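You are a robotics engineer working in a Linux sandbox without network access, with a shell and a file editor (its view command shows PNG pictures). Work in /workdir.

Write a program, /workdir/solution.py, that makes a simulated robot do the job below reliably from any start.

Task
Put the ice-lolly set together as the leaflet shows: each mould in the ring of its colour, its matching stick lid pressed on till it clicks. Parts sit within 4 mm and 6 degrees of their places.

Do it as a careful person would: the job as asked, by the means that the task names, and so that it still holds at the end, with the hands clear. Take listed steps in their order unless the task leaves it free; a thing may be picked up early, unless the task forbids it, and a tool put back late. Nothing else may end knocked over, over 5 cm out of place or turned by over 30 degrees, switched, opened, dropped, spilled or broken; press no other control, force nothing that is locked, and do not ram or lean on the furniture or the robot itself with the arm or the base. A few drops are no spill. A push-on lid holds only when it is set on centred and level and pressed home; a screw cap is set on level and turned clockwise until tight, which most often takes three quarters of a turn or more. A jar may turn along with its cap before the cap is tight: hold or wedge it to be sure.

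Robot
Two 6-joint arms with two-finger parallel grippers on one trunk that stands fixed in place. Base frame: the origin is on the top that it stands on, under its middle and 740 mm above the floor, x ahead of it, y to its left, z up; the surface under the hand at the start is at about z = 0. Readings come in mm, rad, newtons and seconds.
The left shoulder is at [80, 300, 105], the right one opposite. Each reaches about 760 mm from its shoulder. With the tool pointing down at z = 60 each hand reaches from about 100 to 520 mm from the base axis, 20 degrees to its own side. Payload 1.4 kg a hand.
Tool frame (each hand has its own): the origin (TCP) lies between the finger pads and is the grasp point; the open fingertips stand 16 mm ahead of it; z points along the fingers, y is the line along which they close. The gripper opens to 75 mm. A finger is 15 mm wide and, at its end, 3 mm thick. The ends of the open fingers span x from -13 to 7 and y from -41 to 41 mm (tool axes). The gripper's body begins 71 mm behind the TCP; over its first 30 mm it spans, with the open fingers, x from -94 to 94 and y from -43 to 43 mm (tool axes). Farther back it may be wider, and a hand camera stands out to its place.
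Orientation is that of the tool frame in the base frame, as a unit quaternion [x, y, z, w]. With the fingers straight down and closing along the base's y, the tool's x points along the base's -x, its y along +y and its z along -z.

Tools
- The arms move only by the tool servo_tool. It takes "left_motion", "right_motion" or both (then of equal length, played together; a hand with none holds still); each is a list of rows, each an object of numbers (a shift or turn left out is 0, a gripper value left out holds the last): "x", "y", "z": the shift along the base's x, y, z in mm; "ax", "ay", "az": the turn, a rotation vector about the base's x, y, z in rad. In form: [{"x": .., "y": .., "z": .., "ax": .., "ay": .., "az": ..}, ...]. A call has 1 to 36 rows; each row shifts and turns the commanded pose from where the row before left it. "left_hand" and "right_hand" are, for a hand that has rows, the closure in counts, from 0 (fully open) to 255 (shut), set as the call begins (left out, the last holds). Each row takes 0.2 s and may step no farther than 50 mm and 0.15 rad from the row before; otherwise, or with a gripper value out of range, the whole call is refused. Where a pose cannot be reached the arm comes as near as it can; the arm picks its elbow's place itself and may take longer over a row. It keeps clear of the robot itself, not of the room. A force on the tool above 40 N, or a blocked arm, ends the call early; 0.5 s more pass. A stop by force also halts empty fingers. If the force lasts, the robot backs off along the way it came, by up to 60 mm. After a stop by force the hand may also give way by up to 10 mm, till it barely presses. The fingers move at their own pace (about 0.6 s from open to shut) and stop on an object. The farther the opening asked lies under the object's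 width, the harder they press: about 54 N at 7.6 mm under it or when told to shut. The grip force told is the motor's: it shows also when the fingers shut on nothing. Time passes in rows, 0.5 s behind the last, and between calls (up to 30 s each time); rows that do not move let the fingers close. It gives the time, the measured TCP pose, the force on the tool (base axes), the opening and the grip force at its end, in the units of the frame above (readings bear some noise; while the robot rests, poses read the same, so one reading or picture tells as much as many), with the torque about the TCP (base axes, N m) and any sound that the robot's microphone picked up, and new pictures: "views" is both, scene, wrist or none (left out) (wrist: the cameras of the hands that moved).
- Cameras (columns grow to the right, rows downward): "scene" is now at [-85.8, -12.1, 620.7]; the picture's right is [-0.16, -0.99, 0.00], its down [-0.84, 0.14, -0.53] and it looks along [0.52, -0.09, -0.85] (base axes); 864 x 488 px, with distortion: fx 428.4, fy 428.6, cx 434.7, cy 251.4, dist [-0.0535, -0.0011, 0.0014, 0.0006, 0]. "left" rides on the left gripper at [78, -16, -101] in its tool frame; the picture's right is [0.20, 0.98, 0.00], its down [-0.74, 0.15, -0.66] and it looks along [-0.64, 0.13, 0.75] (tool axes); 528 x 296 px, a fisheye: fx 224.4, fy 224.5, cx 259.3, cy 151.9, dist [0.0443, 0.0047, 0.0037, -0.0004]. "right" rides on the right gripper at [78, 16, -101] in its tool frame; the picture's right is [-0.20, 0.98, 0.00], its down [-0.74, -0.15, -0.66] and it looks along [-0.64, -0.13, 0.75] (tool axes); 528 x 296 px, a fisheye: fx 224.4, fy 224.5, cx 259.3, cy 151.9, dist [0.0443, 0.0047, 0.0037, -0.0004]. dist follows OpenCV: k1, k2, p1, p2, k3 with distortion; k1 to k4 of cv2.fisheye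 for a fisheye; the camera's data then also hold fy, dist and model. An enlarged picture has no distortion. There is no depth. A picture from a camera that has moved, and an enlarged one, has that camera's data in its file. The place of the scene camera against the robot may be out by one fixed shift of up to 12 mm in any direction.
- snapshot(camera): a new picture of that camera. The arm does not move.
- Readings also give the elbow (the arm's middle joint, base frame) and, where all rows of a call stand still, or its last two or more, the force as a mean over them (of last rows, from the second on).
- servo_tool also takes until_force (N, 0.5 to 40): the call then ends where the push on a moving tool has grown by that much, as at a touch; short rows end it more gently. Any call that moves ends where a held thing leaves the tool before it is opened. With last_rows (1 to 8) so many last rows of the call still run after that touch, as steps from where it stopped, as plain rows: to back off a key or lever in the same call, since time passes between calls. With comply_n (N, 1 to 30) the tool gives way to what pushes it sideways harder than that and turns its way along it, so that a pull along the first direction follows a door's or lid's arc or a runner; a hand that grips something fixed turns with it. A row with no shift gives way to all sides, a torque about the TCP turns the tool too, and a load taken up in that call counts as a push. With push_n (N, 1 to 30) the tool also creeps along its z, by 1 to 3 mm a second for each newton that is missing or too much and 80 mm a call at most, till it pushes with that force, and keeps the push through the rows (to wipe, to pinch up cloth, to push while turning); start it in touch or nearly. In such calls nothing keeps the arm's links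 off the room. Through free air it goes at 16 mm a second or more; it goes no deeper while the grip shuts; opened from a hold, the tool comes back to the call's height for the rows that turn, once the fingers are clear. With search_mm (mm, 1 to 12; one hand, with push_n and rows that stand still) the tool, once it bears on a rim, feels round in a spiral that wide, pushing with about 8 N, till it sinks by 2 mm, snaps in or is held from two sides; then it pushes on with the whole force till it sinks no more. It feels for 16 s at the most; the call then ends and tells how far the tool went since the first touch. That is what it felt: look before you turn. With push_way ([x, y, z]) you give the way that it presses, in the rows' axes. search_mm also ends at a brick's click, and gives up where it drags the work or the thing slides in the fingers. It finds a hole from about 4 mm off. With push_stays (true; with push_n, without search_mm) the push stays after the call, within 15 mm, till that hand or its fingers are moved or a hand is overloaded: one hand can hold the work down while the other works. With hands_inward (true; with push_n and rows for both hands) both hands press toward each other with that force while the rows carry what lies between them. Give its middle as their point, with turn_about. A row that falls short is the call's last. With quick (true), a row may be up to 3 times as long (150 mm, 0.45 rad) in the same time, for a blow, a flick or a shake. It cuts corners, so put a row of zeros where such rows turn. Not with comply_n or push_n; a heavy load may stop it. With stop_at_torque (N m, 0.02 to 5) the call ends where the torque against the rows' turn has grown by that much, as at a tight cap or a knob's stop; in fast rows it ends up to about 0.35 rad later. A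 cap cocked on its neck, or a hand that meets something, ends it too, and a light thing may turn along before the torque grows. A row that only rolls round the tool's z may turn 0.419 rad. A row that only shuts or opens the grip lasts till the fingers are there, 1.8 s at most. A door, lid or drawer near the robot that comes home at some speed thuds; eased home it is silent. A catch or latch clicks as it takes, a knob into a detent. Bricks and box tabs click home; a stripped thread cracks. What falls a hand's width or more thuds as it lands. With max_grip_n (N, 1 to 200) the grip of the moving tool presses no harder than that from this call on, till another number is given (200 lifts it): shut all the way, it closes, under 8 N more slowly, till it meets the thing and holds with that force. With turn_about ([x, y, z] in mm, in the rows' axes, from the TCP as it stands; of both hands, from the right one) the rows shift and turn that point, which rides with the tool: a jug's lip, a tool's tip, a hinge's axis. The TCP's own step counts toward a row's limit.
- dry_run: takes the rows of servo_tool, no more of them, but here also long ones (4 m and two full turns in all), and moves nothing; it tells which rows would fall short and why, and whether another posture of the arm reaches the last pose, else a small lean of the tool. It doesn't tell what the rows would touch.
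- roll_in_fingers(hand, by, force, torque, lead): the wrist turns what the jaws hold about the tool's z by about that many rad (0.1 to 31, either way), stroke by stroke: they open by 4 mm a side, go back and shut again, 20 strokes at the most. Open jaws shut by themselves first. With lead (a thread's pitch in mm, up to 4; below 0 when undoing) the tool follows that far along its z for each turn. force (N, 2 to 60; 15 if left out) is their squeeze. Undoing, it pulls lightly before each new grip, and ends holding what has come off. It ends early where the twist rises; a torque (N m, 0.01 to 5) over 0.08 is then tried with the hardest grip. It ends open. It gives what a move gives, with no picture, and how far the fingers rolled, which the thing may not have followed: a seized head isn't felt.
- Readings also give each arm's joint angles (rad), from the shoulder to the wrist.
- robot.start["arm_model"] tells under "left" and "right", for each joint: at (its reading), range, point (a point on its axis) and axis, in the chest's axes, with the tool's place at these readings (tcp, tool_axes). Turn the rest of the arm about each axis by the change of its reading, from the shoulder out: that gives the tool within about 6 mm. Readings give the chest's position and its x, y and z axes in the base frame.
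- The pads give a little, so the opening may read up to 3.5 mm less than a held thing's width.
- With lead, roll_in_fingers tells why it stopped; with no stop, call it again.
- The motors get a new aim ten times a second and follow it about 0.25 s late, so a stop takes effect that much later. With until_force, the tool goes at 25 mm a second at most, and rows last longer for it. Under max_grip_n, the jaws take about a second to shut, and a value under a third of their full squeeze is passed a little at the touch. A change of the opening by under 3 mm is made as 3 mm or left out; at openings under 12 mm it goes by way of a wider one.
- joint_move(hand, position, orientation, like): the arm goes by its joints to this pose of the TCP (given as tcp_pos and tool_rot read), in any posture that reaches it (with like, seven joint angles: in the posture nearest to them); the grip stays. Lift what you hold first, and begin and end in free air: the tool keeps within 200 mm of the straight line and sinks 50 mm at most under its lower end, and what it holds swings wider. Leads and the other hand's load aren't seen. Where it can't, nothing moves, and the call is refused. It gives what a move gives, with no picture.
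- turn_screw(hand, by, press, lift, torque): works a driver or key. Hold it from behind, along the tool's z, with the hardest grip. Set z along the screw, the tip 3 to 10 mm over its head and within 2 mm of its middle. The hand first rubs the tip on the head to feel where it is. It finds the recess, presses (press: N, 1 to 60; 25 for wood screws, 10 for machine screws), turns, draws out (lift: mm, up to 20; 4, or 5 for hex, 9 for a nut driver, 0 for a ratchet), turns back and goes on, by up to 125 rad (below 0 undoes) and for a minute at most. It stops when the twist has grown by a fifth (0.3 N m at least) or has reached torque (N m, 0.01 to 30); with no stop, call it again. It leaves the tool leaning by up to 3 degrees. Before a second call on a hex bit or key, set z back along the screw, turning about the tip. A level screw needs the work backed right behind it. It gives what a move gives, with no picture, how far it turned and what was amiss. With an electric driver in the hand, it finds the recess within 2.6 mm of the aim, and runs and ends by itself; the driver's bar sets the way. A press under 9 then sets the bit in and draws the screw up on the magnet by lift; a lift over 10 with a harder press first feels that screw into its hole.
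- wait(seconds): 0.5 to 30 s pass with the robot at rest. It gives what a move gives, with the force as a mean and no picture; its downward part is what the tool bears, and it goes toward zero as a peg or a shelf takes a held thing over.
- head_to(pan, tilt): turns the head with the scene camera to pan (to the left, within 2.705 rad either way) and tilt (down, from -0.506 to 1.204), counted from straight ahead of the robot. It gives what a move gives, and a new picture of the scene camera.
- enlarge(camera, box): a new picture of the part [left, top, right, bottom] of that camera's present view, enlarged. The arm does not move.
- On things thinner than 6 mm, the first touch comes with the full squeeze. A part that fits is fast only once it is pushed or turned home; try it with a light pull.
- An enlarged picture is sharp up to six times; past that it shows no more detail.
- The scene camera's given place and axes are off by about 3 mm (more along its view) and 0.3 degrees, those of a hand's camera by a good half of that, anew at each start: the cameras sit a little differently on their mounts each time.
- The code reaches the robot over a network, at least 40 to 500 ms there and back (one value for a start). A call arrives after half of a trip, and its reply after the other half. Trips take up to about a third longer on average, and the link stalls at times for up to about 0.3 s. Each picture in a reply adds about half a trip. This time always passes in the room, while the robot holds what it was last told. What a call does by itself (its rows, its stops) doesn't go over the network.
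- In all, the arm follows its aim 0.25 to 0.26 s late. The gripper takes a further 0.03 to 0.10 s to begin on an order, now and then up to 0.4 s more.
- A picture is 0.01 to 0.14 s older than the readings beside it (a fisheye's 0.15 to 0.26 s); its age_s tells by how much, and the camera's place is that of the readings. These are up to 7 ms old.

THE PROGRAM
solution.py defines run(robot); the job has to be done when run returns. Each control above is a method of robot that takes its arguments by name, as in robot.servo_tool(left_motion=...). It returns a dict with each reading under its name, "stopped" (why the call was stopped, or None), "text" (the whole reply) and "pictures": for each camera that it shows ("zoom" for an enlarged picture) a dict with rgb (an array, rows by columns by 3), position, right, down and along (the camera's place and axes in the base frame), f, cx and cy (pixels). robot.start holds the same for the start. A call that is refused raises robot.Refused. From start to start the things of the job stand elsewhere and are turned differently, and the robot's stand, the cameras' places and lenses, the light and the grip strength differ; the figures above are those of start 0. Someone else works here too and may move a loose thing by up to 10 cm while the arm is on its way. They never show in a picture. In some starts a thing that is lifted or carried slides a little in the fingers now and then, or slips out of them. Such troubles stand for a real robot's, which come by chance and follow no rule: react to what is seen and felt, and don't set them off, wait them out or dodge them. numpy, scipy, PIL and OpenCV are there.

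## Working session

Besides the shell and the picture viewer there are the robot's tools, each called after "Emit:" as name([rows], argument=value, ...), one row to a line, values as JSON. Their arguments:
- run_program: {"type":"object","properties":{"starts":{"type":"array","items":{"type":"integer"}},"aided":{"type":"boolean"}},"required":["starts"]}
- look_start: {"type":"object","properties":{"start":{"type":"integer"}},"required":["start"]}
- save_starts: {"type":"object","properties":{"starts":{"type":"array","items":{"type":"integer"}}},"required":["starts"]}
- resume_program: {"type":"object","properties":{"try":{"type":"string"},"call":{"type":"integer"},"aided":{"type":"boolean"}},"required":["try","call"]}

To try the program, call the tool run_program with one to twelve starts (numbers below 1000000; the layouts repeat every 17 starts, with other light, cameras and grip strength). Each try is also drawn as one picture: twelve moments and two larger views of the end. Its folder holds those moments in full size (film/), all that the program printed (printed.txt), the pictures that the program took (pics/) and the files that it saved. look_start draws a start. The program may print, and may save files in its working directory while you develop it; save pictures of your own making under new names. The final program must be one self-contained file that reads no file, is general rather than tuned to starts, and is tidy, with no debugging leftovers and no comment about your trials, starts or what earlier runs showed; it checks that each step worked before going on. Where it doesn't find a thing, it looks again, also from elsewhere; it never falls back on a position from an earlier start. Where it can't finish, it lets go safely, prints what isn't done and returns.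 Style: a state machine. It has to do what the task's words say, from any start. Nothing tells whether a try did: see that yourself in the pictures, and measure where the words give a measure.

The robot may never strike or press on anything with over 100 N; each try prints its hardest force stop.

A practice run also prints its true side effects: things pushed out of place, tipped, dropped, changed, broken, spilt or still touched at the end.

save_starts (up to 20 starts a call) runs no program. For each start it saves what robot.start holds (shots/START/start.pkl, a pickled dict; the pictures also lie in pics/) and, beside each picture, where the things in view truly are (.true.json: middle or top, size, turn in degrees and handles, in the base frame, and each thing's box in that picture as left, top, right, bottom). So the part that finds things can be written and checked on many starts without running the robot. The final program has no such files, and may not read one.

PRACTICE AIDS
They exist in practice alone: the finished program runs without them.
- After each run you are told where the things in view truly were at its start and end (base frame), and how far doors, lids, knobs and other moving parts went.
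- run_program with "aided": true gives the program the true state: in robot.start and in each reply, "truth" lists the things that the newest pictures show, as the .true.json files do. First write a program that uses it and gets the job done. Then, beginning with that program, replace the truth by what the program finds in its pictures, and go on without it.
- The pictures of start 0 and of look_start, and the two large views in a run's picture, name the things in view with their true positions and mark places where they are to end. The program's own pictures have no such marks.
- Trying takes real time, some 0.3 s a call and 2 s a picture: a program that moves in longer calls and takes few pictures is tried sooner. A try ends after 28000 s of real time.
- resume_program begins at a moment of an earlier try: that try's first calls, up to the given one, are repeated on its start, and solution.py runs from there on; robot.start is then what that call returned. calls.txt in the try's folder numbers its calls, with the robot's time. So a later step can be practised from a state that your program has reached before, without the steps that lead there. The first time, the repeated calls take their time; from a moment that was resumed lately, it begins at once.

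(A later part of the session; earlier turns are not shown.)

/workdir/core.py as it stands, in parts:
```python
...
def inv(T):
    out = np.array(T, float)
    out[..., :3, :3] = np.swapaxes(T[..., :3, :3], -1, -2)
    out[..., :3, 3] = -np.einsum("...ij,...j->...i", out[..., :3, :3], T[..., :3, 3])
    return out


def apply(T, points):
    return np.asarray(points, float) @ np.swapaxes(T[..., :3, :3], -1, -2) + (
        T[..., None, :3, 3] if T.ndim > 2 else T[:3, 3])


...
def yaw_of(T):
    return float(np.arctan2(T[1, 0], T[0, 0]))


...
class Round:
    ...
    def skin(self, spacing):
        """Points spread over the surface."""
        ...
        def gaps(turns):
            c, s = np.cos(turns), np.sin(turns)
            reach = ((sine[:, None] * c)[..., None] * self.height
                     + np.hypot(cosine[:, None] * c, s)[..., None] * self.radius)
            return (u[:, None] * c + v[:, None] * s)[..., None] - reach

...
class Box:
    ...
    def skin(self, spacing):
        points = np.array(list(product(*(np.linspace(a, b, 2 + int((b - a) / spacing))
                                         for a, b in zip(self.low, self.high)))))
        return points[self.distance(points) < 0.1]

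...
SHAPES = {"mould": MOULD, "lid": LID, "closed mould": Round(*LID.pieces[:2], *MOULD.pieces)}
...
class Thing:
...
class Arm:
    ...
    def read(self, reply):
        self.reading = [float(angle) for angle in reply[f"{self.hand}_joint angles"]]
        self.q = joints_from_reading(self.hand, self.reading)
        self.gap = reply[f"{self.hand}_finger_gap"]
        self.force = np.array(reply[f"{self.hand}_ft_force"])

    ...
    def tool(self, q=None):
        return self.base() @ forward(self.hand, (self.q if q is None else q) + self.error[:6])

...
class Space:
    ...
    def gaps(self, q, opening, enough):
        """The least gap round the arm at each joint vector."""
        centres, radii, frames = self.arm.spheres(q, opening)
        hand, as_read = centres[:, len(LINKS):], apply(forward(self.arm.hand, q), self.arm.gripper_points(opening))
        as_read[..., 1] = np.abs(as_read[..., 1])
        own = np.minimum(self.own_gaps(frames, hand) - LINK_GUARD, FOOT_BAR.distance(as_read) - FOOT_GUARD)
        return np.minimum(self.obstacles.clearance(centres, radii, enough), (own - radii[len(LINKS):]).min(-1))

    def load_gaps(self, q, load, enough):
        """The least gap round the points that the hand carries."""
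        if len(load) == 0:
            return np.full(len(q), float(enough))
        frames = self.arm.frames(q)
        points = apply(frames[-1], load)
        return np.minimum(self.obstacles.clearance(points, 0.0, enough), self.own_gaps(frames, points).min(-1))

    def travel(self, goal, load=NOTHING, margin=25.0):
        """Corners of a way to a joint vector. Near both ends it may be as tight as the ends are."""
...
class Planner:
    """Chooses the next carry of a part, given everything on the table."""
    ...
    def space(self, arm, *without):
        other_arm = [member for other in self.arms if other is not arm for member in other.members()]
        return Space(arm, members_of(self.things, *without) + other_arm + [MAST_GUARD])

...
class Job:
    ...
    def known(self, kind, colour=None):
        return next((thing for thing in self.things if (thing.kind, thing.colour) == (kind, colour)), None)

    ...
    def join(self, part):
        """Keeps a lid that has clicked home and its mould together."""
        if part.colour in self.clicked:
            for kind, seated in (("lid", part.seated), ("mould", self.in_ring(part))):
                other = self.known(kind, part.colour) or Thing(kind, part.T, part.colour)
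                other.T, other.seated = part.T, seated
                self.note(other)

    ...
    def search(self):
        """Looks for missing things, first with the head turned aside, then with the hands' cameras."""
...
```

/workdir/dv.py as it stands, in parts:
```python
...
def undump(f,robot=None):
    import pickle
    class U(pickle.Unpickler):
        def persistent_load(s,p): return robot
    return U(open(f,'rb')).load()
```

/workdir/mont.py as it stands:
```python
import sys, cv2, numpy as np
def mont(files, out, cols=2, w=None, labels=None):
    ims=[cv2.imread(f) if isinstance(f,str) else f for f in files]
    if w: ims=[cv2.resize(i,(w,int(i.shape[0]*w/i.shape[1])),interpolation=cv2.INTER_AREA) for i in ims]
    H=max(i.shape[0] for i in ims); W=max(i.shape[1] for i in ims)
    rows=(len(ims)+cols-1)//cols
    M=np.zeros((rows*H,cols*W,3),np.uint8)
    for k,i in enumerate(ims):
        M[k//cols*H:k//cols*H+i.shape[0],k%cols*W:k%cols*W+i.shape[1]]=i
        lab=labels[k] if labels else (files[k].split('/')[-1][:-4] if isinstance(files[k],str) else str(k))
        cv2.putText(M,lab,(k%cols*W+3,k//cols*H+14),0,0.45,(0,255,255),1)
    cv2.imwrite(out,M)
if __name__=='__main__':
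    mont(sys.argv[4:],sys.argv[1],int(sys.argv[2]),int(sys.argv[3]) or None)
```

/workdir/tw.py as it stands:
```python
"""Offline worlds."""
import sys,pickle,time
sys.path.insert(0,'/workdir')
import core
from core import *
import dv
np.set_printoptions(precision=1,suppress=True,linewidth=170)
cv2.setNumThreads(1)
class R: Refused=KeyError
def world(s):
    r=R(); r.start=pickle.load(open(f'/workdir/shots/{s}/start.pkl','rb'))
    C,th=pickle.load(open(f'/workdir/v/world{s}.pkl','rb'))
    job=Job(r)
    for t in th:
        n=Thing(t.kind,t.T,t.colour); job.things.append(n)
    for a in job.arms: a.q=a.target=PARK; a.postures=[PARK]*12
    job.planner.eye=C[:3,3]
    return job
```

```bash
cd /workdir && sed -n 325,352p runs/065_start232/calls.txt | cut -c1-220; cat runs/065_start232/printed.txt; ls runs/065_start232/pics | sed -n 1,1p; ls runs/065_start232/pics/*.png | awk -F/ '{print $NF}' | awk -F_ '$1>=425 && $1<=500' | tr '\n' ' '
```

```text
325 778.8 s enlarge
326 779.6 s snapshot
327 786.8 s servo_tool
328 793.3 s servo_tool
329 793.6 s snapshot
330 794.4 s enlarge
331 798.6 s servo_tool
332 799.9 s servo_tool
333 801.2 s servo_tool
334 802.4 s servo_tool
335 804.5 s servo_tool
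336 807.8 s servo_tool
337 808.2 s enlarge
338 815.8 s servo_tool
339 816.2 s snapshot
340 816.9 s enlarge
341 818.6 s servo_tool
342 819.9 s servo_tool
343 821.2 s servo_tool
344 822.5 s servo_tool
345 824.2 s servo_tool
346 831.4 s servo_tool
347 831.8 s snapshot
348 832.4 s enlarge
349 833.0 s enlarge
350 833.6 s enlarge
351 834.2 s enlarge
352 834.8 s enlarge
seat_plate: the plate did not go down into its place
lay_down: the orange lid met something on its way down
choose: no way to take the plate
reach: a joint of the right arm is at its stop
choose: no way to take the blue lid
000_left.json
425_zoom.png 426_zoom.png 427_zoom.png 428_zoom.png 429_zoom.png 430_zoom.png 431_zoom.png 432_zoom.png 433_zoom.png 435_right.png 436_zoom.png 442_left.png 443_zoom.png 451_zoom.png 454_left.png 455_zoom.png 459_zoom.png 469_zoom.png 470_scene.png 471_zoom.png 472_zoom.png 473_zoom.png 474_zoom.png 475_zoom.png 476_zoom.png 477_zoom.png 478_zoom.png 479_zoom.png 482_right.png 483_zoom.png 489_zoom.png 491_right.png 492_zoom.png 497_zoom.png 
```

```bash
cd /workdir && cat t_186b.py; cat dv.py | head -60; ls runs/063_start181/*.pkl | tr '\n' ' '; python3 - <<'E'
import json
L=[json.loads(l) for l in open('/workdir/runs/063_start181/track.txt')]
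import numpy as np
np.set_printoptions(precision=3,suppress=True,linewidth=200)
for k,l in enumerate(L):
    if l[1]=='sweep' and l[2] and l[0]=='right' and abs(l[3][0]-0.3)<0.2: print(k,l[1],np.array(l[3]),np.array(l[4]),np.array(l[5]))
E
```

```text
from tw import *
from dv import undump, load
import glob
run='runs/063_start186'
J=undump(run+'/state_108_recover.pkl',None); J.arm.gap=0; J.held()
fs=[f'{run}/pics/{n}_zoom.png' for n in range(138,147)]
import os; fs=[f for f in fs if os.path.exists(f)][:9]; print(fs[0],fs[-1])
view=J.scene_view(stitch([load(f) for f in fs]))
J.take_stock(view); p,s=J.known('plate'),J.known('stand')
print(p.T[:3,3],p.seated,s.T[:3,3],len(J.things),len(J.undone()))
for run in ('runs/063_start186','runs/063_start203'):
  J=undump(sorted(glob.glob(run+'/state_[34]?_choose.pkl'))[-1],None); J.planner.grips=Planner(J.arms,J.things).grips
  for t in J.things: t.shape=SHAPES.get(t.kind); t.members=Thing(t.kind,t.T,t.colour).members
  t0=time.time(); print(J.choose().__name__,J.part.name,J.to_seat,J.put and (J.put.part_T[:3,3],np.degrees(yaw_of(J.put.part_T))),time.time()-t0)
import json, cv2, numpy as np
def load(path):
    path=path[:-4] if path.endswith('.png') else path
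    c=json.load(open(path+'.json'))
    for k in ('position','right','down','along'): c[k]=np.array(c[k],float)
    c['rgb']=cv2.imread(path+'.png')[:,:,::-1].copy()
    return c
def proj(c,P):
    d=np.asarray(P,float)-c['position']
    x,y,z=d@c['right'],d@c['down'],d@c['along']
    m=c.get('model')
    if m=='fisheye':
        r=np.hypot(x,y)+1e-9; t=np.arctan2(r,z); k=c['dist']
        s=t*(1+k[0]*t**2+k[1]*t**4+k[2]*t**6+k[3]*t**8)/r; x,y=x*s,y*s
    else:
        x,y=x/z,y/z
        if m:
            k=c['dist']; r=x*x+y*y; s=1+k[0]*r+k[1]*r*r+k[4]*r**3
            x,y=x*s+2*k[2]*x*y+k[3]*(r+2*x*x),y*s+k[2]*(r+2*y*y)+2*k[3]*x*y
    return np.stack([c['cx']+c['f']*x,c['cy']+c.get('fy',c['f'])*y],-1)
def rect(c,o,ex,ey,w,h,s):
    X,Y=np.meshgrid((np.arange(int(w*s))+.5)/s-w/2,(np.arange(int(h*s))+.5)/s-h/2)
    uv=proj(c,np.array(o)+X[...,None]*np.array(ex)-Y[...,None]*np.array(ey)).astype(np.float32)
    return cv2.remap(c['rgb'],uv[...,0],uv[...,1],cv2.INTER_CUBIC)
def grid(im,w,h,s,step=10):
    im=im.copy()
    for x in range(-(int(w/2)//step)*step,int(w/2)+1,step):
        u=int((x+w/2)*s); cv2.line(im,(u,0),(u,8),(255,255,0),1); cv2.putText(im,str(x),(u-10,20),0,0.35,(255,255,0),1)
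        for y in range(-(int(h/2)//step)*step,int(h/2)+1,step):
            v=int((h/2-y)*s); cv2.circle(im,(u,v),1,(0,255,255),-1)
    for y in range(-(int(h/2)//step)*step,int(h/2)+1,step):
        v=int((h/2-y)*s); cv2.putText(im,str(y),(2,v+4),0,0.35,(255,255,0),1)
    return im
def save(f,rgb): cv2.imwrite(f,np.ascontiguousarray(rgb[:,:,::-1]))
def overlay(view, items, scale=1, pts=None):
    im=np.clip(view.image*200,0,255).astype(np.uint8)
    im=cv2.resize(im,None,fx=scale,fy=scale,interpolation=cv2.INTER_CUBIC)
    for shape,T in items:
        m=np.zeros(im.shape[:2],np.uint8)
        for rim in shape.corners(T,64):
            uv=(np.clip(view.project(rim),-3e3,3e3)+.5)*scale-.5
            cv2.fillConvexPoly(m,cv2.convexHull(np.round(uv*8).astype(np.int32)),1,shift=3)
        cv2.drawContours(im,cv2.findContours(m,cv2.RETR_EXTERNAL,cv2.CHAIN_APPROX_NONE)[0],-1,(0,255,255),1)
    return np.ascontiguousarray(im[:,:,::-1])
def truth(s):
    T={}
    for cam in ('left','right','scene'):
        for o in json.load(open(f'/workdir/shots/{s}/pics/000_{cam}.true.json'))['things']: T[o['name']]=o
    return T
def undump(f,robot=None):
    import pickle
    class U(pickle.Unpickler):
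        def persistent_load(s,p): return robot
    return U(open(f,'rb')).load()
runs/063_start181/cases.pkl runs/063_start181/state_100_recover.pkl runs/063_start181/state_114_choose.pkl runs/063_start181/state_129_seat_plate.pkl runs/063_start181/state_142_choose.pkl runs/063_start181/state_169_choose.pkl runs/063_start181/state_191_choose.pkl runs/063_start181/state_218_choose.pkl runs/063_start181/state_243_choose.pkl runs/063_start181/state_271_choose.pkl runs/063_start181/state_300_choose.pkl runs/063_start181/state_327_choose.pkl runs/063_start181/state_348_choose.pkl runs/063_start181/state_365_seat_lid.pkl runs/063_start181/state_372_press.pkl runs/063_start181/state_380_choose.pkl runs/063_start181/state_412_choose.pkl runs/063_start181/state_426_seat_lid.pkl runs/063_start181/state_435_press.pkl runs/063_start181/state_43_choose.pkl runs/063_start181/state_443_choose.pkl runs/063_start181/state_457_seat_lid.pkl runs/063_start181/state_464_press.pkl runs/063_start181/state_472_choose.pkl runs/063_start181/state_484_seat_lid.pkl runs/063_start181/state_490_press.pkl runs/063_start181/state_498_choose.pkl runs/063_start181/state_518_choose.pkl runs/063_start181/state_531_seat_lid.pkl runs/063_start181/state_537_press.pkl runs/063_start181/state_544_choose.pkl runs/063_start181/state_556_seat_lid.pkl runs/063_start181/state_563_press.pkl runs/063_start181/state_56_seat_plate.pkl runs/063_start181/state_570_choose.pkl runs/063_start181/state_577_choose.pkl runs/063_start181/state_65_recover.pkl runs/063_start181/state_68_choose.pkl runs/063_start181/state_69_choose.pkl runs/063_start181/state_72_seat_plate.pkl runs/063_start181/state_78_recover.pkl runs/063_start181/state_81_choose.pkl runs/063_start181/state_82_choose.pkl runs/063_start181/state_85_seat_plate.pkl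 runs/063_start181/trouble_100.pkl runs/063_start181/trouble_65.pkl runs/063_start181/trouble_78.pkl 29 sweep [ 0.368 -0.166  1.864  1.169 -0.292 -0.525] [ 0.667 -0.124  2.047  0.951 -0.604 -1.069] [ 0.667 -0.124  2.042  0.972 -0.588 -1.061]
242 sweep [ 0.476 -0.122  1.627  1.211 -0.124 -0.014] [ 0.599 -0.198  1.788  1.056 -0.073 -0.083] [ 0.59  -0.173  1.765  1.07  -0.082 -0.091]
263 sweep [ 0.278 -0.349  2.4    0.731  0.225 -0.033] [ 0.498  0.391  1.594  0.885 -0.223 -0.66 ] [ 0.494  0.41   1.566  0.901 -0.213 -0.667]
338 sweep [0.342 0.658 1.215 1.161 0.01  0.246] [-0.88  -0.333  2.505  1.033 -0.57   1.5  ] [-0.871 -0.335  2.499  1.052 -0.55   1.494]
353 sweep [ 0.187 -0.035  2.133  1.121  0.279 -0.412] [ 0.471 -0.416  2.103  1.074 -1.02  -1.1  ] [ 0.463 -0.412  2.098  1.096 -1.016 -1.114]
```

```bash
cd /workdir && cat > t_181.py <<'E'
from tw import *
from dv import undump, load
import json
run='runs/063_start181'
J=undump(run+'/state_380_choose.pkl',None); J.planner.grips=Planner(J.arms,J.things).grips
for t in J.things: t.shape=SHAPES.get(t.kind); t.members=Thing(t.kind,t.T,t.colour).members
L=[json.loads(l) for l in open(run+'/track.txt')]
l=L[263]; q0,q1=np.array(l[3]),np.array(l[4])
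arm=J.arms[1]; part=J.known('lid','orange')
print('rack',J.known('lid rack').T[:3,3],np.degrees(yaw_of(J.known('lid rack').T)))
T=part.T.copy(); T[:3,3]=(305.1,-273.6,47.4)
hold=inv(arm.tool(q0))@T; load_=apply(hold,part.skin())
arm.target=q0; arm.opening=8
sp=J.planner.space(arm,part)
for k in range(3):
    way=sp.travel(q1,load_); print('way',np.round(way,2))
    s=q0
    for e in way:
        q=np.linspace(s,e,16); print('tcp',arm.tool(q)[:,:3,3].round().astype(int).tolist()); print('hand',sp.gaps(q,8,60).round()); print('load',sp.load_gaps(q,load_,60).round()); s=e
E
python3 t_181.py; cat tw.py | head -20
```

```text
rack [ 321.4 -366.    -0. ] 0.21692696513684806
way [[-0.  -0.1  2.   1.5  0.3 -1.1]
 [ 0.5 -0.   1.6  0.9 -0.2 -0.7]
 [ 0.5  0.4  1.6  0.9 -0.2 -0.7]]
tcp [[280, -276, 57], [276, -287, 60], [271, -297, 64], [267, -306, 68], [263, -316, 72], [258, -325, 77], [254, -333, 82], [249, -342, 87], [245, -350, 93], [241, -358, 99], [237, -365, 105], [232, -372, 111], [228, -379, 117], [224, -385, 123], [221, -391, 130], [217, -397, 136]]
hand [10.  8.  8.  9. 10. 12. 16. 22. 29. 38. 46. 56. 60. 60. 60. 60.]
load [14. 17. 21. 23. 24. 26. 28. 31. 34. 38. 42. 46. 51. 56. 60. 60.]
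tcp [[217, -397, 136], [234, -385, 134], [251, -372, 133], [268, -358, 134], [285, -342, 135], [301, -325, 137], [316, -307, 140], [330, -288, 144], [344, -267, 149], [356, -246, 155], [366, -224, 163], [376, -200, 171], [383, -177, 181], [389, -152, 191], [393, -128, 203], [395, -103, 216]]
hand [60. 60. 60. 60. 60. 60. 60. 60. 60. 60. 60. 60. 60. 60. 60. 60.]
load [60. 60. 60. 51. 35. 26. 28. 35. 47. 59. 60. 60. 60. 60. 60. 60.]
tcp [[395, -103, 216], [398, -102, 206], [400, -101, 196], [402, -99, 186], [404, -98, 176], [405, -98, 165], [407, -97, 155], [408, -96, 145], [409, -96, 135], [409, -96, 124], [410, -96, 114], [410, -95, 104], [410, -96, 93], [409, -96, 83], [409, -96, 73], [408, -97, 62]]
hand [60. 60. 60. 60. 60. 60. 60. 60. 60. 60. 60. 57. 53. 49. 47. 45.]
load [60. 60. 60. 60. 60. 60. 60. 60. 60. 60. 60. 60. 60. 53. 42. 31.]
way [[ 0.1 -0.3  2.3  0.9 -0.1 -0.6]
 [ 0.4  0.1  1.6  1.  -0.3 -0.6]
 [ 0.5  0.4  1.6  0.9 -0.2 -0.7]]
tcp [[280, -276, 57], [279, -276, 58], [278, -276, 58], [278, -276, 59], [277, -276, 59], [277, -276, 60], [276, -276, 60], [276, -275, 61], [276, -275, 62], [276, -275, 62], [275, -274, 63], [275, -274, 64], [275, -273, 65], [275, -273, 66], [275, -272, 67], [276, -271, 68]]
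hand [10.  9.  9.  9. 10. 10. 11. 12. 13. 15. 16. 18. 20. 23. 26. 29.]
load [14. 12. 11.  9.  8.  8.  8.  9.  9. 11. 12. 13. 15. 17. 19. 21.]
tcp [[276, -271, 68], [285, -263, 75], [294, -255, 82], [303, -246, 89], [311, -237, 95], [319, -228, 102], [327, -218, 108], [335, -208, 114], [342, -198, 120], [349, -187, 126], [355, -176, 132], [361, -165, 138], [367, -154, 143], [372, -142, 148], [377, -130, 154], [381, -118, 158]]
hand [29. 39. 31. 26. 26. 29. 37. 48. 52. 50. 50. 49. 51. 56. 60. 60.]
load [21. 17. 11.  9. 15. 27. 30. 34. 36. 35. 37. 41. 47. 54. 60. 60.]
tcp [[381, -118, 158], [384, -117, 153], [386, -115, 146], [389, -114, 140], [391, -112, 134], [393, -110, 128], [395, -109, 122], [397, -107, 115], [399, -106, 109], [400, -105, 102], [402, -103, 96], [403, -102, 89], [405, -100, 83], [406, -99, 76], [407, -98, 69], [408, -97, 62]]
hand [60. 60. 60. 60. 60. 60. 60. 60. 56. 53. 51. 48. 47. 46. 45. 45.]
load [60. 60. 60. 60. 60. 60. 60. 60. 60. 60. 60. 58. 52. 45. 38. 31.]
way [[ 0.1  0.1  1.9  1.4 -0.2 -0.6]
 [ 0.5 -0.   1.6  0.9 -0.2 -0.7]
 [ 0.5  0.4  1.6  0.9 -0.2 -0.7]]
tcp [[280, -276, 57], [277, -276, 58], [274, -275, 59], [270, -274, 60], [267, -274, 61], [264, -273, 63], [261, -272, 65], [258, -271, 67], [256, -269, 69], [253, -268, 72], [250, -267, 75], [248, -265, 78], [246, -264, 81], [244, -262, 85], [242, -260, 89], [241, -258, 93]]
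hand [10. 11. 13. 15. 17. 18. 20. 22. 24. 26. 27. 29. 30. 32. 33. 34.]
load [14. 13. 13. 16. 15. 15. 15. 15. 16. 17. 19. 22. 25. 28. 31. 26.]
tcp [[241, -258, 93], [254, -252, 94], [267, -244, 97], [280, -236, 100], [293, -228, 105], [305, -219, 110], [317, -209, 117], [329, -199, 124], [340, -188, 132], [350, -177, 141], [360, -165, 152], [369, -153, 163], [377, -141, 175], [384, -128, 188], [390, -116, 201], [395, -103, 216]]
hand [34. 42. 49. 48. 47. 48. 51. 48. 47. 50. 56. 60. 60. 60. 60. 60.]
load [26. 23. 18. 14. 13. 16. 24. 29. 30. 36. 46. 59. 60. 60. 60. 60.]
tcp [[395, -103, 216], [398, -102, 206], [400, -101, 196], [402, -99, 186], [404, -98, 176], [405, -98, 165], [407, -97, 155], [408, -96, 145], [409, -96, 135], [409, -96, 124], [410, -96, 114], [410, -95, 104], [410, -96, 93], [409, -96, 83], [409, -96, 73], [408, -97, 62]]
hand [60. 60. 60. 60. 60. 60. 60. 60. 60. 60. 60. 57. 53. 49. 47. 45.]
load [60. 60. 60. 60. 60. 60. 60. 60. 60. 60. 60. 60. 60. 53. 42. 31.]
"""Offline worlds."""
import sys,pickle,time
sys.path.insert(0,'/workdir')
import core
from core import *
import dv
np.set_printoptions(precision=1,suppress=True,linewidth=170)
cv2.setNumThreads(1)
class R: Refused=KeyError
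def world(s):
    r=R(); r.start=pickle.load(open(f'/workdir/shots/{s}/start.pkl','rb'))
    C,th=pickle.load(open(f'/workdir/v/world{s}.pkl','rb'))
    job=Job(r)
    for t in th:
        n=Thing(t.kind,t.T,t.colour); job.things.append(n)
    for a in job.arms: a.q=a.target=PARK; a.postures=[PARK]*12
    job.planner.eye=C[:3,3]
    return job
```

```bash
cd /workdir && cat src/p4_finding.py | sed -n 1,300p
```

```text
# ---------------------------------------------------------------------------
# Finding the furniture, the stand and the plate in a picture of the whole table
# ---------------------------------------------------------------------------

ON_TABLE = (8, 8, 0.01, 1e-5, 1e-5, 0.1)


def dots(start, end, spacing=12.0):
    return np.linspace(start, end, 2 + int(norm(np.subtract(end, start)) / spacing))


def border(box, grow, spacing=20.0):
    """Points round the upper face of a box, that far outside its edge."""
    (a, b, _), (c, d, z) = box.low - grow, box.high + (grow, grow, 0)
    corners = [(a, b, z), (c, b, z), (c, d, z), (a, d, z)]
    return np.vstack([dots(corners[k - 1], corners[k], spacing) for k in range(4)])


def search_level(view, feature, wanted, unwanted, centre, spans, steps):
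    """The level pose at which a feature image is highest on some points and lowest on others."""
    probes = np.vstack([wanted, unwanted])
    weights = np.r_[np.full(len(wanted), 1 / len(wanted)), np.full(len(unwanted), -1 / len(unwanted))]
    feature = cv2.GaussianBlur(feature.astype(np.float32), (0, 0), 1.5)
    steps = np.array(steps, float)
    for _ in range(4):
        xs, ys, yaws = (c + np.arange(-s, s + 1e-6, d) for c, s, d in zip(centre, spans, steps))
        grid = np.array(list(product(xs, ys, [0.0])))
        scores = np.array([view.sample(feature, view.project(grid[:, None] + apply(spin(2, yaw), probes))) @ weights
                           for yaw in yaws])
        k, n = np.unravel_index(scores.argmax(), scores.shape)
        centre, spans, steps = (grid[n, 0], grid[n, 1], yaws[k]), 1.5 * steps * (np.array(spans) > 0), steps / 2
    return flat_pose(centre[0], centre[1], 0, centre[2]), float(scores.max())


def find_table(view):
    """The table's corner between the two walls."""
    bare = (view.hsv[..., 1] < 0.08) & (view.hsv[..., 2] > 0.3)
    inside, outside = ([*dots((-g, g, 0), (-g, 1100, 0), 40), *dots((-g, g, 0), (-500, g, 0), 25)] for g in (9, -9))
    return Thing("table", search_level(view, bare, inside, outside, (780, -700, 0), (160, 260, 0), (10, 10, 1))[0])


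def find_leaflet(view):
    """The leaflet, by the lines between its panels."""
    grey = view.image.mean(-1)
    lines = cv2.morphologyEx(cv2.GaussianBlur(grey, (0, 0), 1), cv2.MORPH_BLACKHAT, np.ones((9, 9)))
    lines = cv2.dilate(np.clip(lines / (grey + 0.1), 0, 0.1) * 10, np.ones((3, 3)))
    tilt = MODELS["leaflet"][0][2]

    def grid(shift):
        upright = [dots((0, y + shift, 10), (0, y + shift, 200), 24) for y in np.linspace(-203, 203, 5)]
        level = [dots((0, -200, z + shift), (0, 200, z + shift), 24) for z in (8, 136)]
        return apply(tilt, np.vstack(upright + level))

    T, _ = search_level(view, lines, grid(0), grid(9), (590, -30, 0), (110, 260, rad(12)), (5, 5, rad(2)))
    panels_off = [(*apply(T, y * EY)[:2], yaw_of(T)) for y in np.linspace(-203, 203, 5)]
    T, score = max((search_level(view, lines, grid(0), grid(9), centre, (24, 12, rad(6)), (2, 2, rad(0.75)))
                    for centre in panels_off), key=lambda result: result[1])
    return Thing("leaflet", T) if score > 0.15 else None


def find_basket(view):
    """The washing basket, roughly by the cloth in it and then by its bright rim."""
    cloth = blobs(view.mask("teal") * (view.hsv[..., 1] > 0.5), (view.focal[0] / 25) ** 2)
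    if not cloth:
        return None
    points = view.on_level(cloth[0][::20], 90)
    centre = (np.median(points[:, 0]) + 20, np.percentile(points[:, 1], 1) + 70, 0)
    grey = np.minimum(view.image.min(-1), 1.2)
    ridges = np.minimum(cv2.morphologyEx(cv2.GaussianBlur(grey, (0, 0), 1), cv2.MORPH_TOPHAT, np.ones((15, 15))), 0.12)

    def rim(grow):
        points = border(MODELS["basket"][0][1], grow, 10.0) - 2 * EZ
        return points[np.any(np.abs(points[:, :2]) < (125, 45), axis=1)]

    return Thing("basket", search_level(view, ridges, rim(-4), rim(3), centre, (90, 30, rad(15)), (3, 3, rad(1.5)))[0])


def find_rack(view, kind, side):
    thing = Thing(kind, HERE)
    board, roof = thing.members[0][1], thing.members[1][1]
    centre = (360, side * 290, 0)
    eye = view.T[:3, 3] - centre
    inside = np.vstack([border(board, -8), border(roof, -8)])
    outside = np.vstack([border(board, 14) - (0, 0, 8), border(roof, 14)])
    beside = np.all([np.isinf(box.ray_hit(HERE, eye, unit(outside - eye))) for _, box, _ in thing.members], 0)
    thing.T, score = search_level(view, view.mask("teal") * (view.hsv[..., 1] < 0.5), inside, outside[beside],
                                  centre, (140, 260, rad(36)), (14, 14, rad(6)))
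    thing.T = fit_thing(thing, view, ON_TABLE, 10).T
    return thing if score > 0.3 else None


def levelling(view, racks):
    """The small move of the camera that puts the racks on the table top; rounded edges make them look 1 mm lower."""
    if not racks:
        return HERE
    feet = np.array([fit_thing(rack, view, (10, 10, 15, 0.003, 0.003, 0.05), 10).T[:3, 3] for rack in racks])
    middle = feet.mean(0)
    across = feet[:, 1] - middle[1]
    slope = across @ feet[:, 2] / (across @ across + 200.0 ** 2)
    return shifted(turned(HERE, -slope * EX, middle), -(middle[2] + 1) * EZ)


def centring(view):
    """The small move of the camera that puts the arms' dark foot plates where they stand."""
    def rim(grow):
        points = np.vstack([apply(T, border(foot, grow, 8.0)) for _, foot, T in MODELS["robot"][1:]])
        return points[np.abs(points[:, 1]) < 255]

    dark = np.clip(0.8 - view.hsv[..., 2], 0, 0.4)
    return inv(search_level(view, dark, rim(-1.5), rim(1.5), (0, 0, 0), (22, 22, rad(0.8)), (2, 2, rad(0.4)))[0])


def steel_outline(view, T):
    """The stand's edge against the table, looked for near where the pose puts it."""
    hull = cv2.convexHull(np.float32(view.project(MODELS["stand"][0][1].corners(T)[0])))[:, 0].astype(float)
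    sides = [(dots(a, b, 6)[2:-2], unit(b - a)) for a, b in zip(hull, np.roll(hull, -1, 0))]
    points = np.vstack([p for p, _ in sides])
    normals = np.vstack([np.tile((d[1], -d[0]), (len(p), 1)) for p, d in sides])
    steps = np.arange(-12, 16, 0.5)
    pixels = points[:, None] + steps[:, None] * normals[:, None]
    grey, saturation = view.sample(view.image, pixels).mean(-1), view.sample(view.hsv, pixels)[..., 1]
    beyond = np.min([np.roll(grey, -k, 1) for k in range(3, 13)], 0)
    rise = (beyond - np.roll(grey, 3, 1))[:, 3:-13]
    rows, at = np.arange(len(points)), rise.argmax(1) + 3
    window = at[:, None] + np.arange(-3, 6)
    near = grey[rows[:, None], window]
    share = np.clip((near - near[:, :1]) / (near[:, -1:] - near[:, :1] + 1e-6), 0, 1)
    points = points + (steps[window[:, -1]] - 0.5 * (share.sum(1) - 0.5))[:, None] * normals
    colourless = (saturation[rows, at + 8] < 0.1) & (saturation[rows, at - 3] < 0.3)
    good = (rise.max(1) > 0.1) & colourless & view.shows(points)
    return view.grazing(points[good], normals[good])


def pin_contrast(view, T, x, radius):
    """How sharply the sides and the top of a pin of that radius show at that end of the stand."""
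    top = apply(T, (x, 0, PIN_TOP))
    toward = unit((top - view.T[:3, 3]) * (1, 1, 0))
    turns = np.r_[np.full(6, -np.pi / 2), np.linspace(-1.2, 1.2, 6), np.full(6, np.pi / 2)]
    outward = np.cos(turns)[:, None] * toward + np.sin(turns)[:, None] * np.cross(EZ, toward)
    drop = np.r_[np.linspace(13, 3, 6), np.full(6, 2.0), np.linspace(3, 13, 6)]
    best = 0.0
    for shift in product(np.arange(-1.5, 1.6, 0.5), repeat=2):
        rims = top + (*shift, 0) - drop[:, None] * EZ + np.multiply.outer((radius - 0.8, radius + 0.8), outward)
        inner, outer = view.sample(view.image, view.project(rims)).mean(-1)
        best = max(best, float(np.mean(np.sqrt(np.abs(np.log((inner + 0.02) / (outer + 0.02)))))))
    return best


STAND_SEEMS_NEARER = 0.9        # by this much (mm) the stand's dark outline lies nearer to the camera than it does


def fit_stand(view, T):
    """The stand's best fit from a few poses round the given one."""
    fits = []
    for shift in (0 * EX, 9 * EX, -9 * EX, 9 * EY, -9 * EY):
        trial = T @ pose(shift)
        for scales in ((6, 4, 2, 1), (1, 0.7, 0.5)):
            fit = fit_body(MODELS["stand"][:1], trial, {"steel": steel_outline(view, trial)}, ON_TABLE, scales)
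            trial = fit.T
        fits.append(fit)
    best = max(fits, key=lambda fit: fit.count - 0.6 * apart(fit.T, T)[0])
    best.T = shifted(best.T, STAND_SEEMS_NEARER * unit((best.T - view.T)[:3, 3] * (1, 1, 0)))
    return best


def is_bare(stand, things):
    """Whether the plate leaves the stand's edges in sight."""
    return not any(thing.seated or thing.kind == "plate" and apart(thing.T, stand.T)[0] < 100 for thing in things)


def thick_pin_lead(view, T):
    """Positive if the thick pin is at the +x end of the pose."""
    return sum(np.sign(x) * (pin_contrast(view, T, x, PIN_RADII[1]) - pin_contrast(view, T, x, PIN_RADII[0]))
               for x in (-PIN_X, PIN_X))


def find_stand(view):
    _, saturation, value = np.moveaxis(view.hsv, -1, 0)
    dark = np.clip(0.95 - value, 0, 0.45) * (saturation < 0.25) * (1 - view.mask("teal")) * (value > 0.15)
    base = MODELS["stand"][0][1]
    T, _ = search_level(view, dark, np.vstack([border(base, -9), border(base, -40)]), border(base, 12),
                        (330, -50, 0), (150, 280, rad(90)), (14, 14, rad(7.5)))
    fit = fit_stand(view, T)
    if fit.count < 50:
        return None
    return Thing("stand", fit.T if thick_pin_lead(view, fit.T) > 0 else fit.T @ spin(2, np.pi))


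def blobs(mask, least):
    """The pixels (column, row) of each connected patch of a mask, the largest first."""
    _, labels, stats, _ = cv2.connectedComponentsWithStats(mask)
    return [np.argwhere(labels[top:top + height, left:left + width] == k)[:, ::-1] + (left, top)
            for k, (left, top, width, height, area) in sorted(enumerate(stats), key=lambda item: -item[1][4])
            if k and area >= least]


def find_plate(view):
    """The plate, by the pair of coloured patches that best explains its other rings."""
    turns = np.linspace(0, 2 * np.pi, 12, endpoint=False)
    band = 23 * np.c_[np.cos(turns), np.sin(turns), 0 * turns]
    middles = {colour: [(p.min(0) + p.max(0)) / 2 for p in blobs(view.mask(colour), (view.focal[0] / 70) ** 2)[:4]]
               for colour in COLOURS}
    best, most = None, 0.0
    for (first, second), z in product(combinations(COLOURS, 2), (12, PLATE_TOP)):
        step = np.subtract(RINGS[second], RINGS[first])
        for pixels in product(middles[first], middles[second]):
            a, b = view.on_level(pixels, z)
            if abs(norm(b - a) / norm(step) - 1) < 0.12:
                T = pose((a + b) / 2, EZ * (np.arctan2(*(b - a)[1::-1]) - np.arctan2(*step[::-1])))
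                T = T @ pose((*-np.add(RINGS[first], RINGS[second]) / 2, 0))
                seen = sum(view.sample(view.mask(colour), view.project(apply(T, band + (*xy, 0)))[None]).mean()
                           for colour, xy in RINGS.items())
                if seen > most:
                    best, most = T, seen
    if most < 2.0:
        return None
    plate = Thing("plate", best)
    plate.T = fit_thing(plate, view, (15, 15, 25, 0.15, 0.15, 0.15)).T
    return plate


# ---------------------------------------------------------------------------
# Finding moulds and lids
# ---------------------------------------------------------------------------

AT_REST = (12, 12, 0.7, 0.012, 0.012, 0.3)
LEANING = (8, 8, 3, 0.25, 0.25, 0.25)
NEARBY = (4, 4, 3, 0.04, 0.04, 0.12)
STEEL_MIRROR = pose(24 * EZ) @ np.diag([1, 1, -1, 1])


def surfaces(things):
    """The level faces that something can lie on."""
    return [(shape, T) for thing in things if thing.kind in ("table", "mould rack", "lid rack", "stand", "plate")
            for _, shape, T in thing.placed() if isinstance(shape, Box) and min(shape.half[:2]) > 50]


def resting_pose(kind, tilt, yaw):
    """A part's pose on a level face at z = 0, with its middle over the origin."""
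    part = Thing(kind, spin(2, yaw) @ spin(1, rad(tilt)))
    return shifted(part.T, -np.r_[part.middle()[:2], part.shape.lowest(part.T)[2]])


def propped(T):
    """A lying part's pose if its low end rests on a board's edge."""
    return turned(T, 0.2 * np.sign(T[2, 2]) * unit(np.cross(EZ, T[:3, 2])), T[:3, 3])


RESTING = {kind: [resting_pose(kind, tilt, yaw) for tilt in tilts
                  for yaw in (np.arange(20) * np.pi / 10 if tilt % 180 else [0.0])]
           for kind, tilts in (("mould", (0, 73, 86.3, 180)), ("lid", (71, 112.4, 127)))}
SKINS = {kind: shape.skin(4.0) for kind, shape in SHAPES.items() if kind in KINDS}


def alike(A, B, distance, angle):
    """Whether two poses of a round part are nearly the same."""
    return norm(A[:3, 3] - B[:3, 3]) < distance and angle_between(A[:3, 2], B[:3, 2]) < angle


class Sight:
    """A view with what is known to stand in it, to tell where a part should show and does not."""

    STRIDE = 4

    def __init__(self, view, things, halo=2):
        self.view, self.things = view, things
        grid = np.stack(np.meshgrid(*(np.arange(0, n, self.STRIDE) for n in view.size)), -1)
        rays = view.rays(grid)
        boxes = [(shape, T) for thing in things if thing.kind not in ("table", "robot")
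                 for _, shape, T in thing.placed() if isinstance(shape, Box) and apply(T, shape.high)[2] > 20]
        depth = np.min([np.full(len(rays), 1e4)] + [box.ray_hit(T, view.T[:3, 3], rays) for box, T in boxes], 0)
        self.depth = cv2.erode(np.float32(depth.reshape(grid.shape[:2])), np.ones((2, 2)))
        self.furniture = Obstacles([member for thing in things if not thing.shape for member in thing.placed()])
        coloured = np.any([view.mask(colour) for colour in COLOURS], 0)
        hiding = coloured | (view.hsv[..., 2] < 0.3) & (view.mask("teal") == 0)
        self.bare = 1 - cv2.dilate(hiding.astype(np.uint8), np.ones((2 * halo + 1,) * 2))

    def missing(self, points, pixels):
        """Which points ought to be in plain sight where there is only background."""
        view = self.view
        free = view.sample(self.depth, pixels / self.STRIDE) + 3 > norm(points - view.T[:3, 3])
        return free & view.shows(pixels) & (view.sample(self.bare, pixels) > 0)

    def meets(self, kind, pixels, margin=0.0):
        """Which of the pixels' rays meet the main member of a thing, if that is known."""
        eye, rays = self.view.T[:3, 3], self.view.rays(pixels)
        for _, box, T in (thing.placed()[0] for thing in self.things if thing.kind == kind):
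            box = Box(box.low - margin, box.high + margin, box.holes)
            depth = np.minimum(box.ray_hit(T, eye, rays), 1e4)
            return box.distance(apply(inv(T), eye + depth[:, None] * rays)) < 0.1
        return np.zeros(len(rays), bool)

    def unexplained(self, colour):
        """The patches of a colour over the table that are neither known things nor their blurred image in the steel."""
        view = self.view
        per_mm = view.focal[0] / view.T[2, 3] / 1.4
        known = [member for thing in self.things for member in thing.placed() if member[0] == colour]
        images = [(colour, shape, STEEL_MIRROR @ T) for _, shape, T in known if shape.solid]
```

```bash
cd /workdir && python3 - <<'E'
import glob,os,re
fs=sorted(glob.glob('runs/065_start232/pics/*.png'),key=lambda f:int(os.path.basename(f).split('_')[0]))
n=[(int(os.path.basename(f).split('_')[0]),os.path.basename(f).split('_')[1][:-4]) for f in fs]
# mosaics: 9 consecutive zooms
k=0; out=[]
while k<len(n)-8:
    if all(n[k+j]==(n[k][0]+j,'zoom') for j in range(9)):
        e=k+8
        while e+1<len(n) and n[e+1]==(n[e][0]+1,'zoom'): e+=1
        out.append((n[k][0],n[e][0])); k=e+1
    else: k+=1
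print(out); print([a for a,b in n if b=='scene'])
E
```

```text
[(7, 15), (81, 89), (388, 402), (404, 412), (425, 433), (471, 479), (511, 519), (521, 529), (532, 540), (547, 555), (558, 566), (573, 581), (584, 592), (601, 609), (612, 620), (624, 638), (640, 648), (655, 663), (673, 681), (711, 719), (744, 752), (757, 766), (768, 776), (799, 807), (830, 839), (889, 898), (1199, 1213), (1220, 1228)]
[0, 6, 55, 90, 112, 138, 170, 202, 231, 258, 284, 308, 330, 365, 387, 403, 424, 470, 510, 520, 530, 531, 541, 546, 556, 557, 567, 572, 582, 583, 593, 600, 610, 611, 621, 639, 654, 672, 682, 710, 743, 767, 798, 868, 921, 942, 970, 991, 1011, 1038, 1068, 1096, 1115, 1144, 1171, 1198, 1214, 1219, 1229, 1251, 1283, 1290]
```

```bash
cd /workdir && python3 - <<'E'
import cv2
from mont import mont
ns=[365,387,403,424,470,510,531,557,600,672,743,798]
ims=[cv2.imread(f'runs/065_start232/pics/{n}_scene.png')[60:360,250:760] for n in ns]
mont(ims,'v/m232.png',4,None,[str(n) for n in ns])
E
```

```text
(no output)
```

View /workdir/v/m232.png

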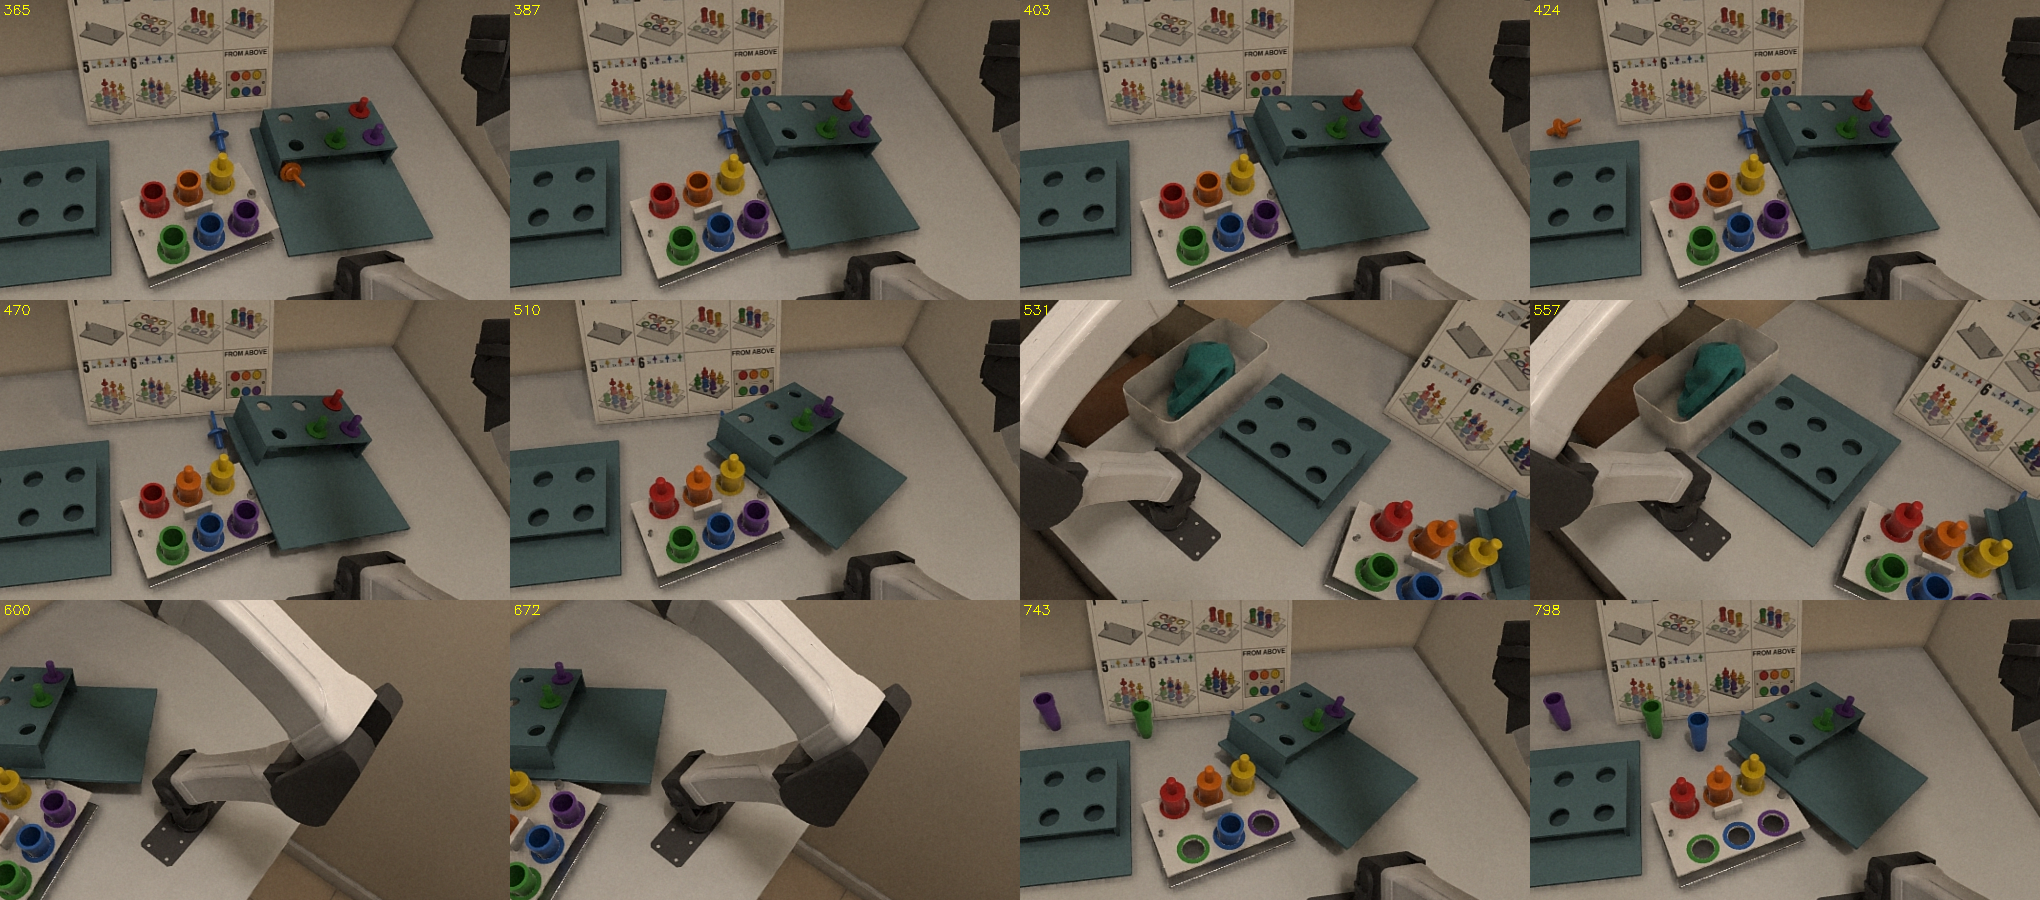

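```bash
cd /workdir && python3 - <<'E'
import glob,re,os
for f in sorted(glob.glob('runs/0[4-6]*_start*/log.txt')):
    L=open(f).read().split('\n'); plan=''
    for k,l in enumerate(L):
        if 'PLAN' in l: plan=l[7:75]
        if 'MOVED' in l and re.search('board|stand|leaflet|basket|card',l):
            nxt=next((m for m in L[k:k+14] if m.startswith('   #')),'')
            s=int(f.split('start')[1].split('/')[0])
            print(f[5:-8],'L',s%17,l[8:85],'|',' '.join(nxt.split()[2:5]),'|',plan)
print(len(glob.glob('runs/0[4-6]*_start*/log.txt')))
E
```

```text
041_start114 L 12 left mould board [375.0, 225.0, 22.0] -> [370.0, 229.0, 22.0] t 0 call 402 | l set_fingers 4 | red lid [128.4 212.   27.8] t113 left w16 lean 75 r1.7 to SEAT ways 
042_start127 L 8 right mould board [375.0, -285.0, 32.0] -> [382.0, -276.0, 32.0] t 0 call 488 | r sweep 25 | green mould [ 319.3 -339.8   40.8] t7 right w42 lean 30 r0.2 to SEAT
043_start115 L 13 right mould board [377.0, -309.0, 32.0] -> [387.0, -319.0, 32.0] t 0 call 467 | l approach 15 | yellow lid [ 413.1 -317.9   37.4] t112 left w16 lean 127 r2.8 to PIN
043_start115 L 13 right mould board [387.0, -319.0, 32.0] -> [381.0, -313.0, 32.0] t 0 call 473 | l recover 16 | yellow lid [ 413.1 -317.9   37.4] t112 left w16 lean 127 r2.8 to PIN
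054_start172 L 2 leaflet [677.0, -127.0, 133.0] -> [683.0, -126.0, 133.0] t 0 call 430 | r approach 15 | blue lid [ 555.1 -152.1   17.7] t71 right w16 lean 68 r1.9 to SEAT w
054_start177 L 7 leaflet [678.0, 21.0, 133.0] -> [687.0, 18.0, 133.0] t 0 call 522 | l approach 16 | blue lid [542.3 -68.2  17.5] t66 left w16 lean 60 r0.7 to SEAT ways 
063_start181 L 11 right mould board [321.0, -366.0, 32.0] -> [315.0, -358.0, 32.0] t 0 call 392 | r sweep 23 | orange lid [ 321.  -273.    32.3] t113 right w8 lean 135 r0.6 to [42
107
```

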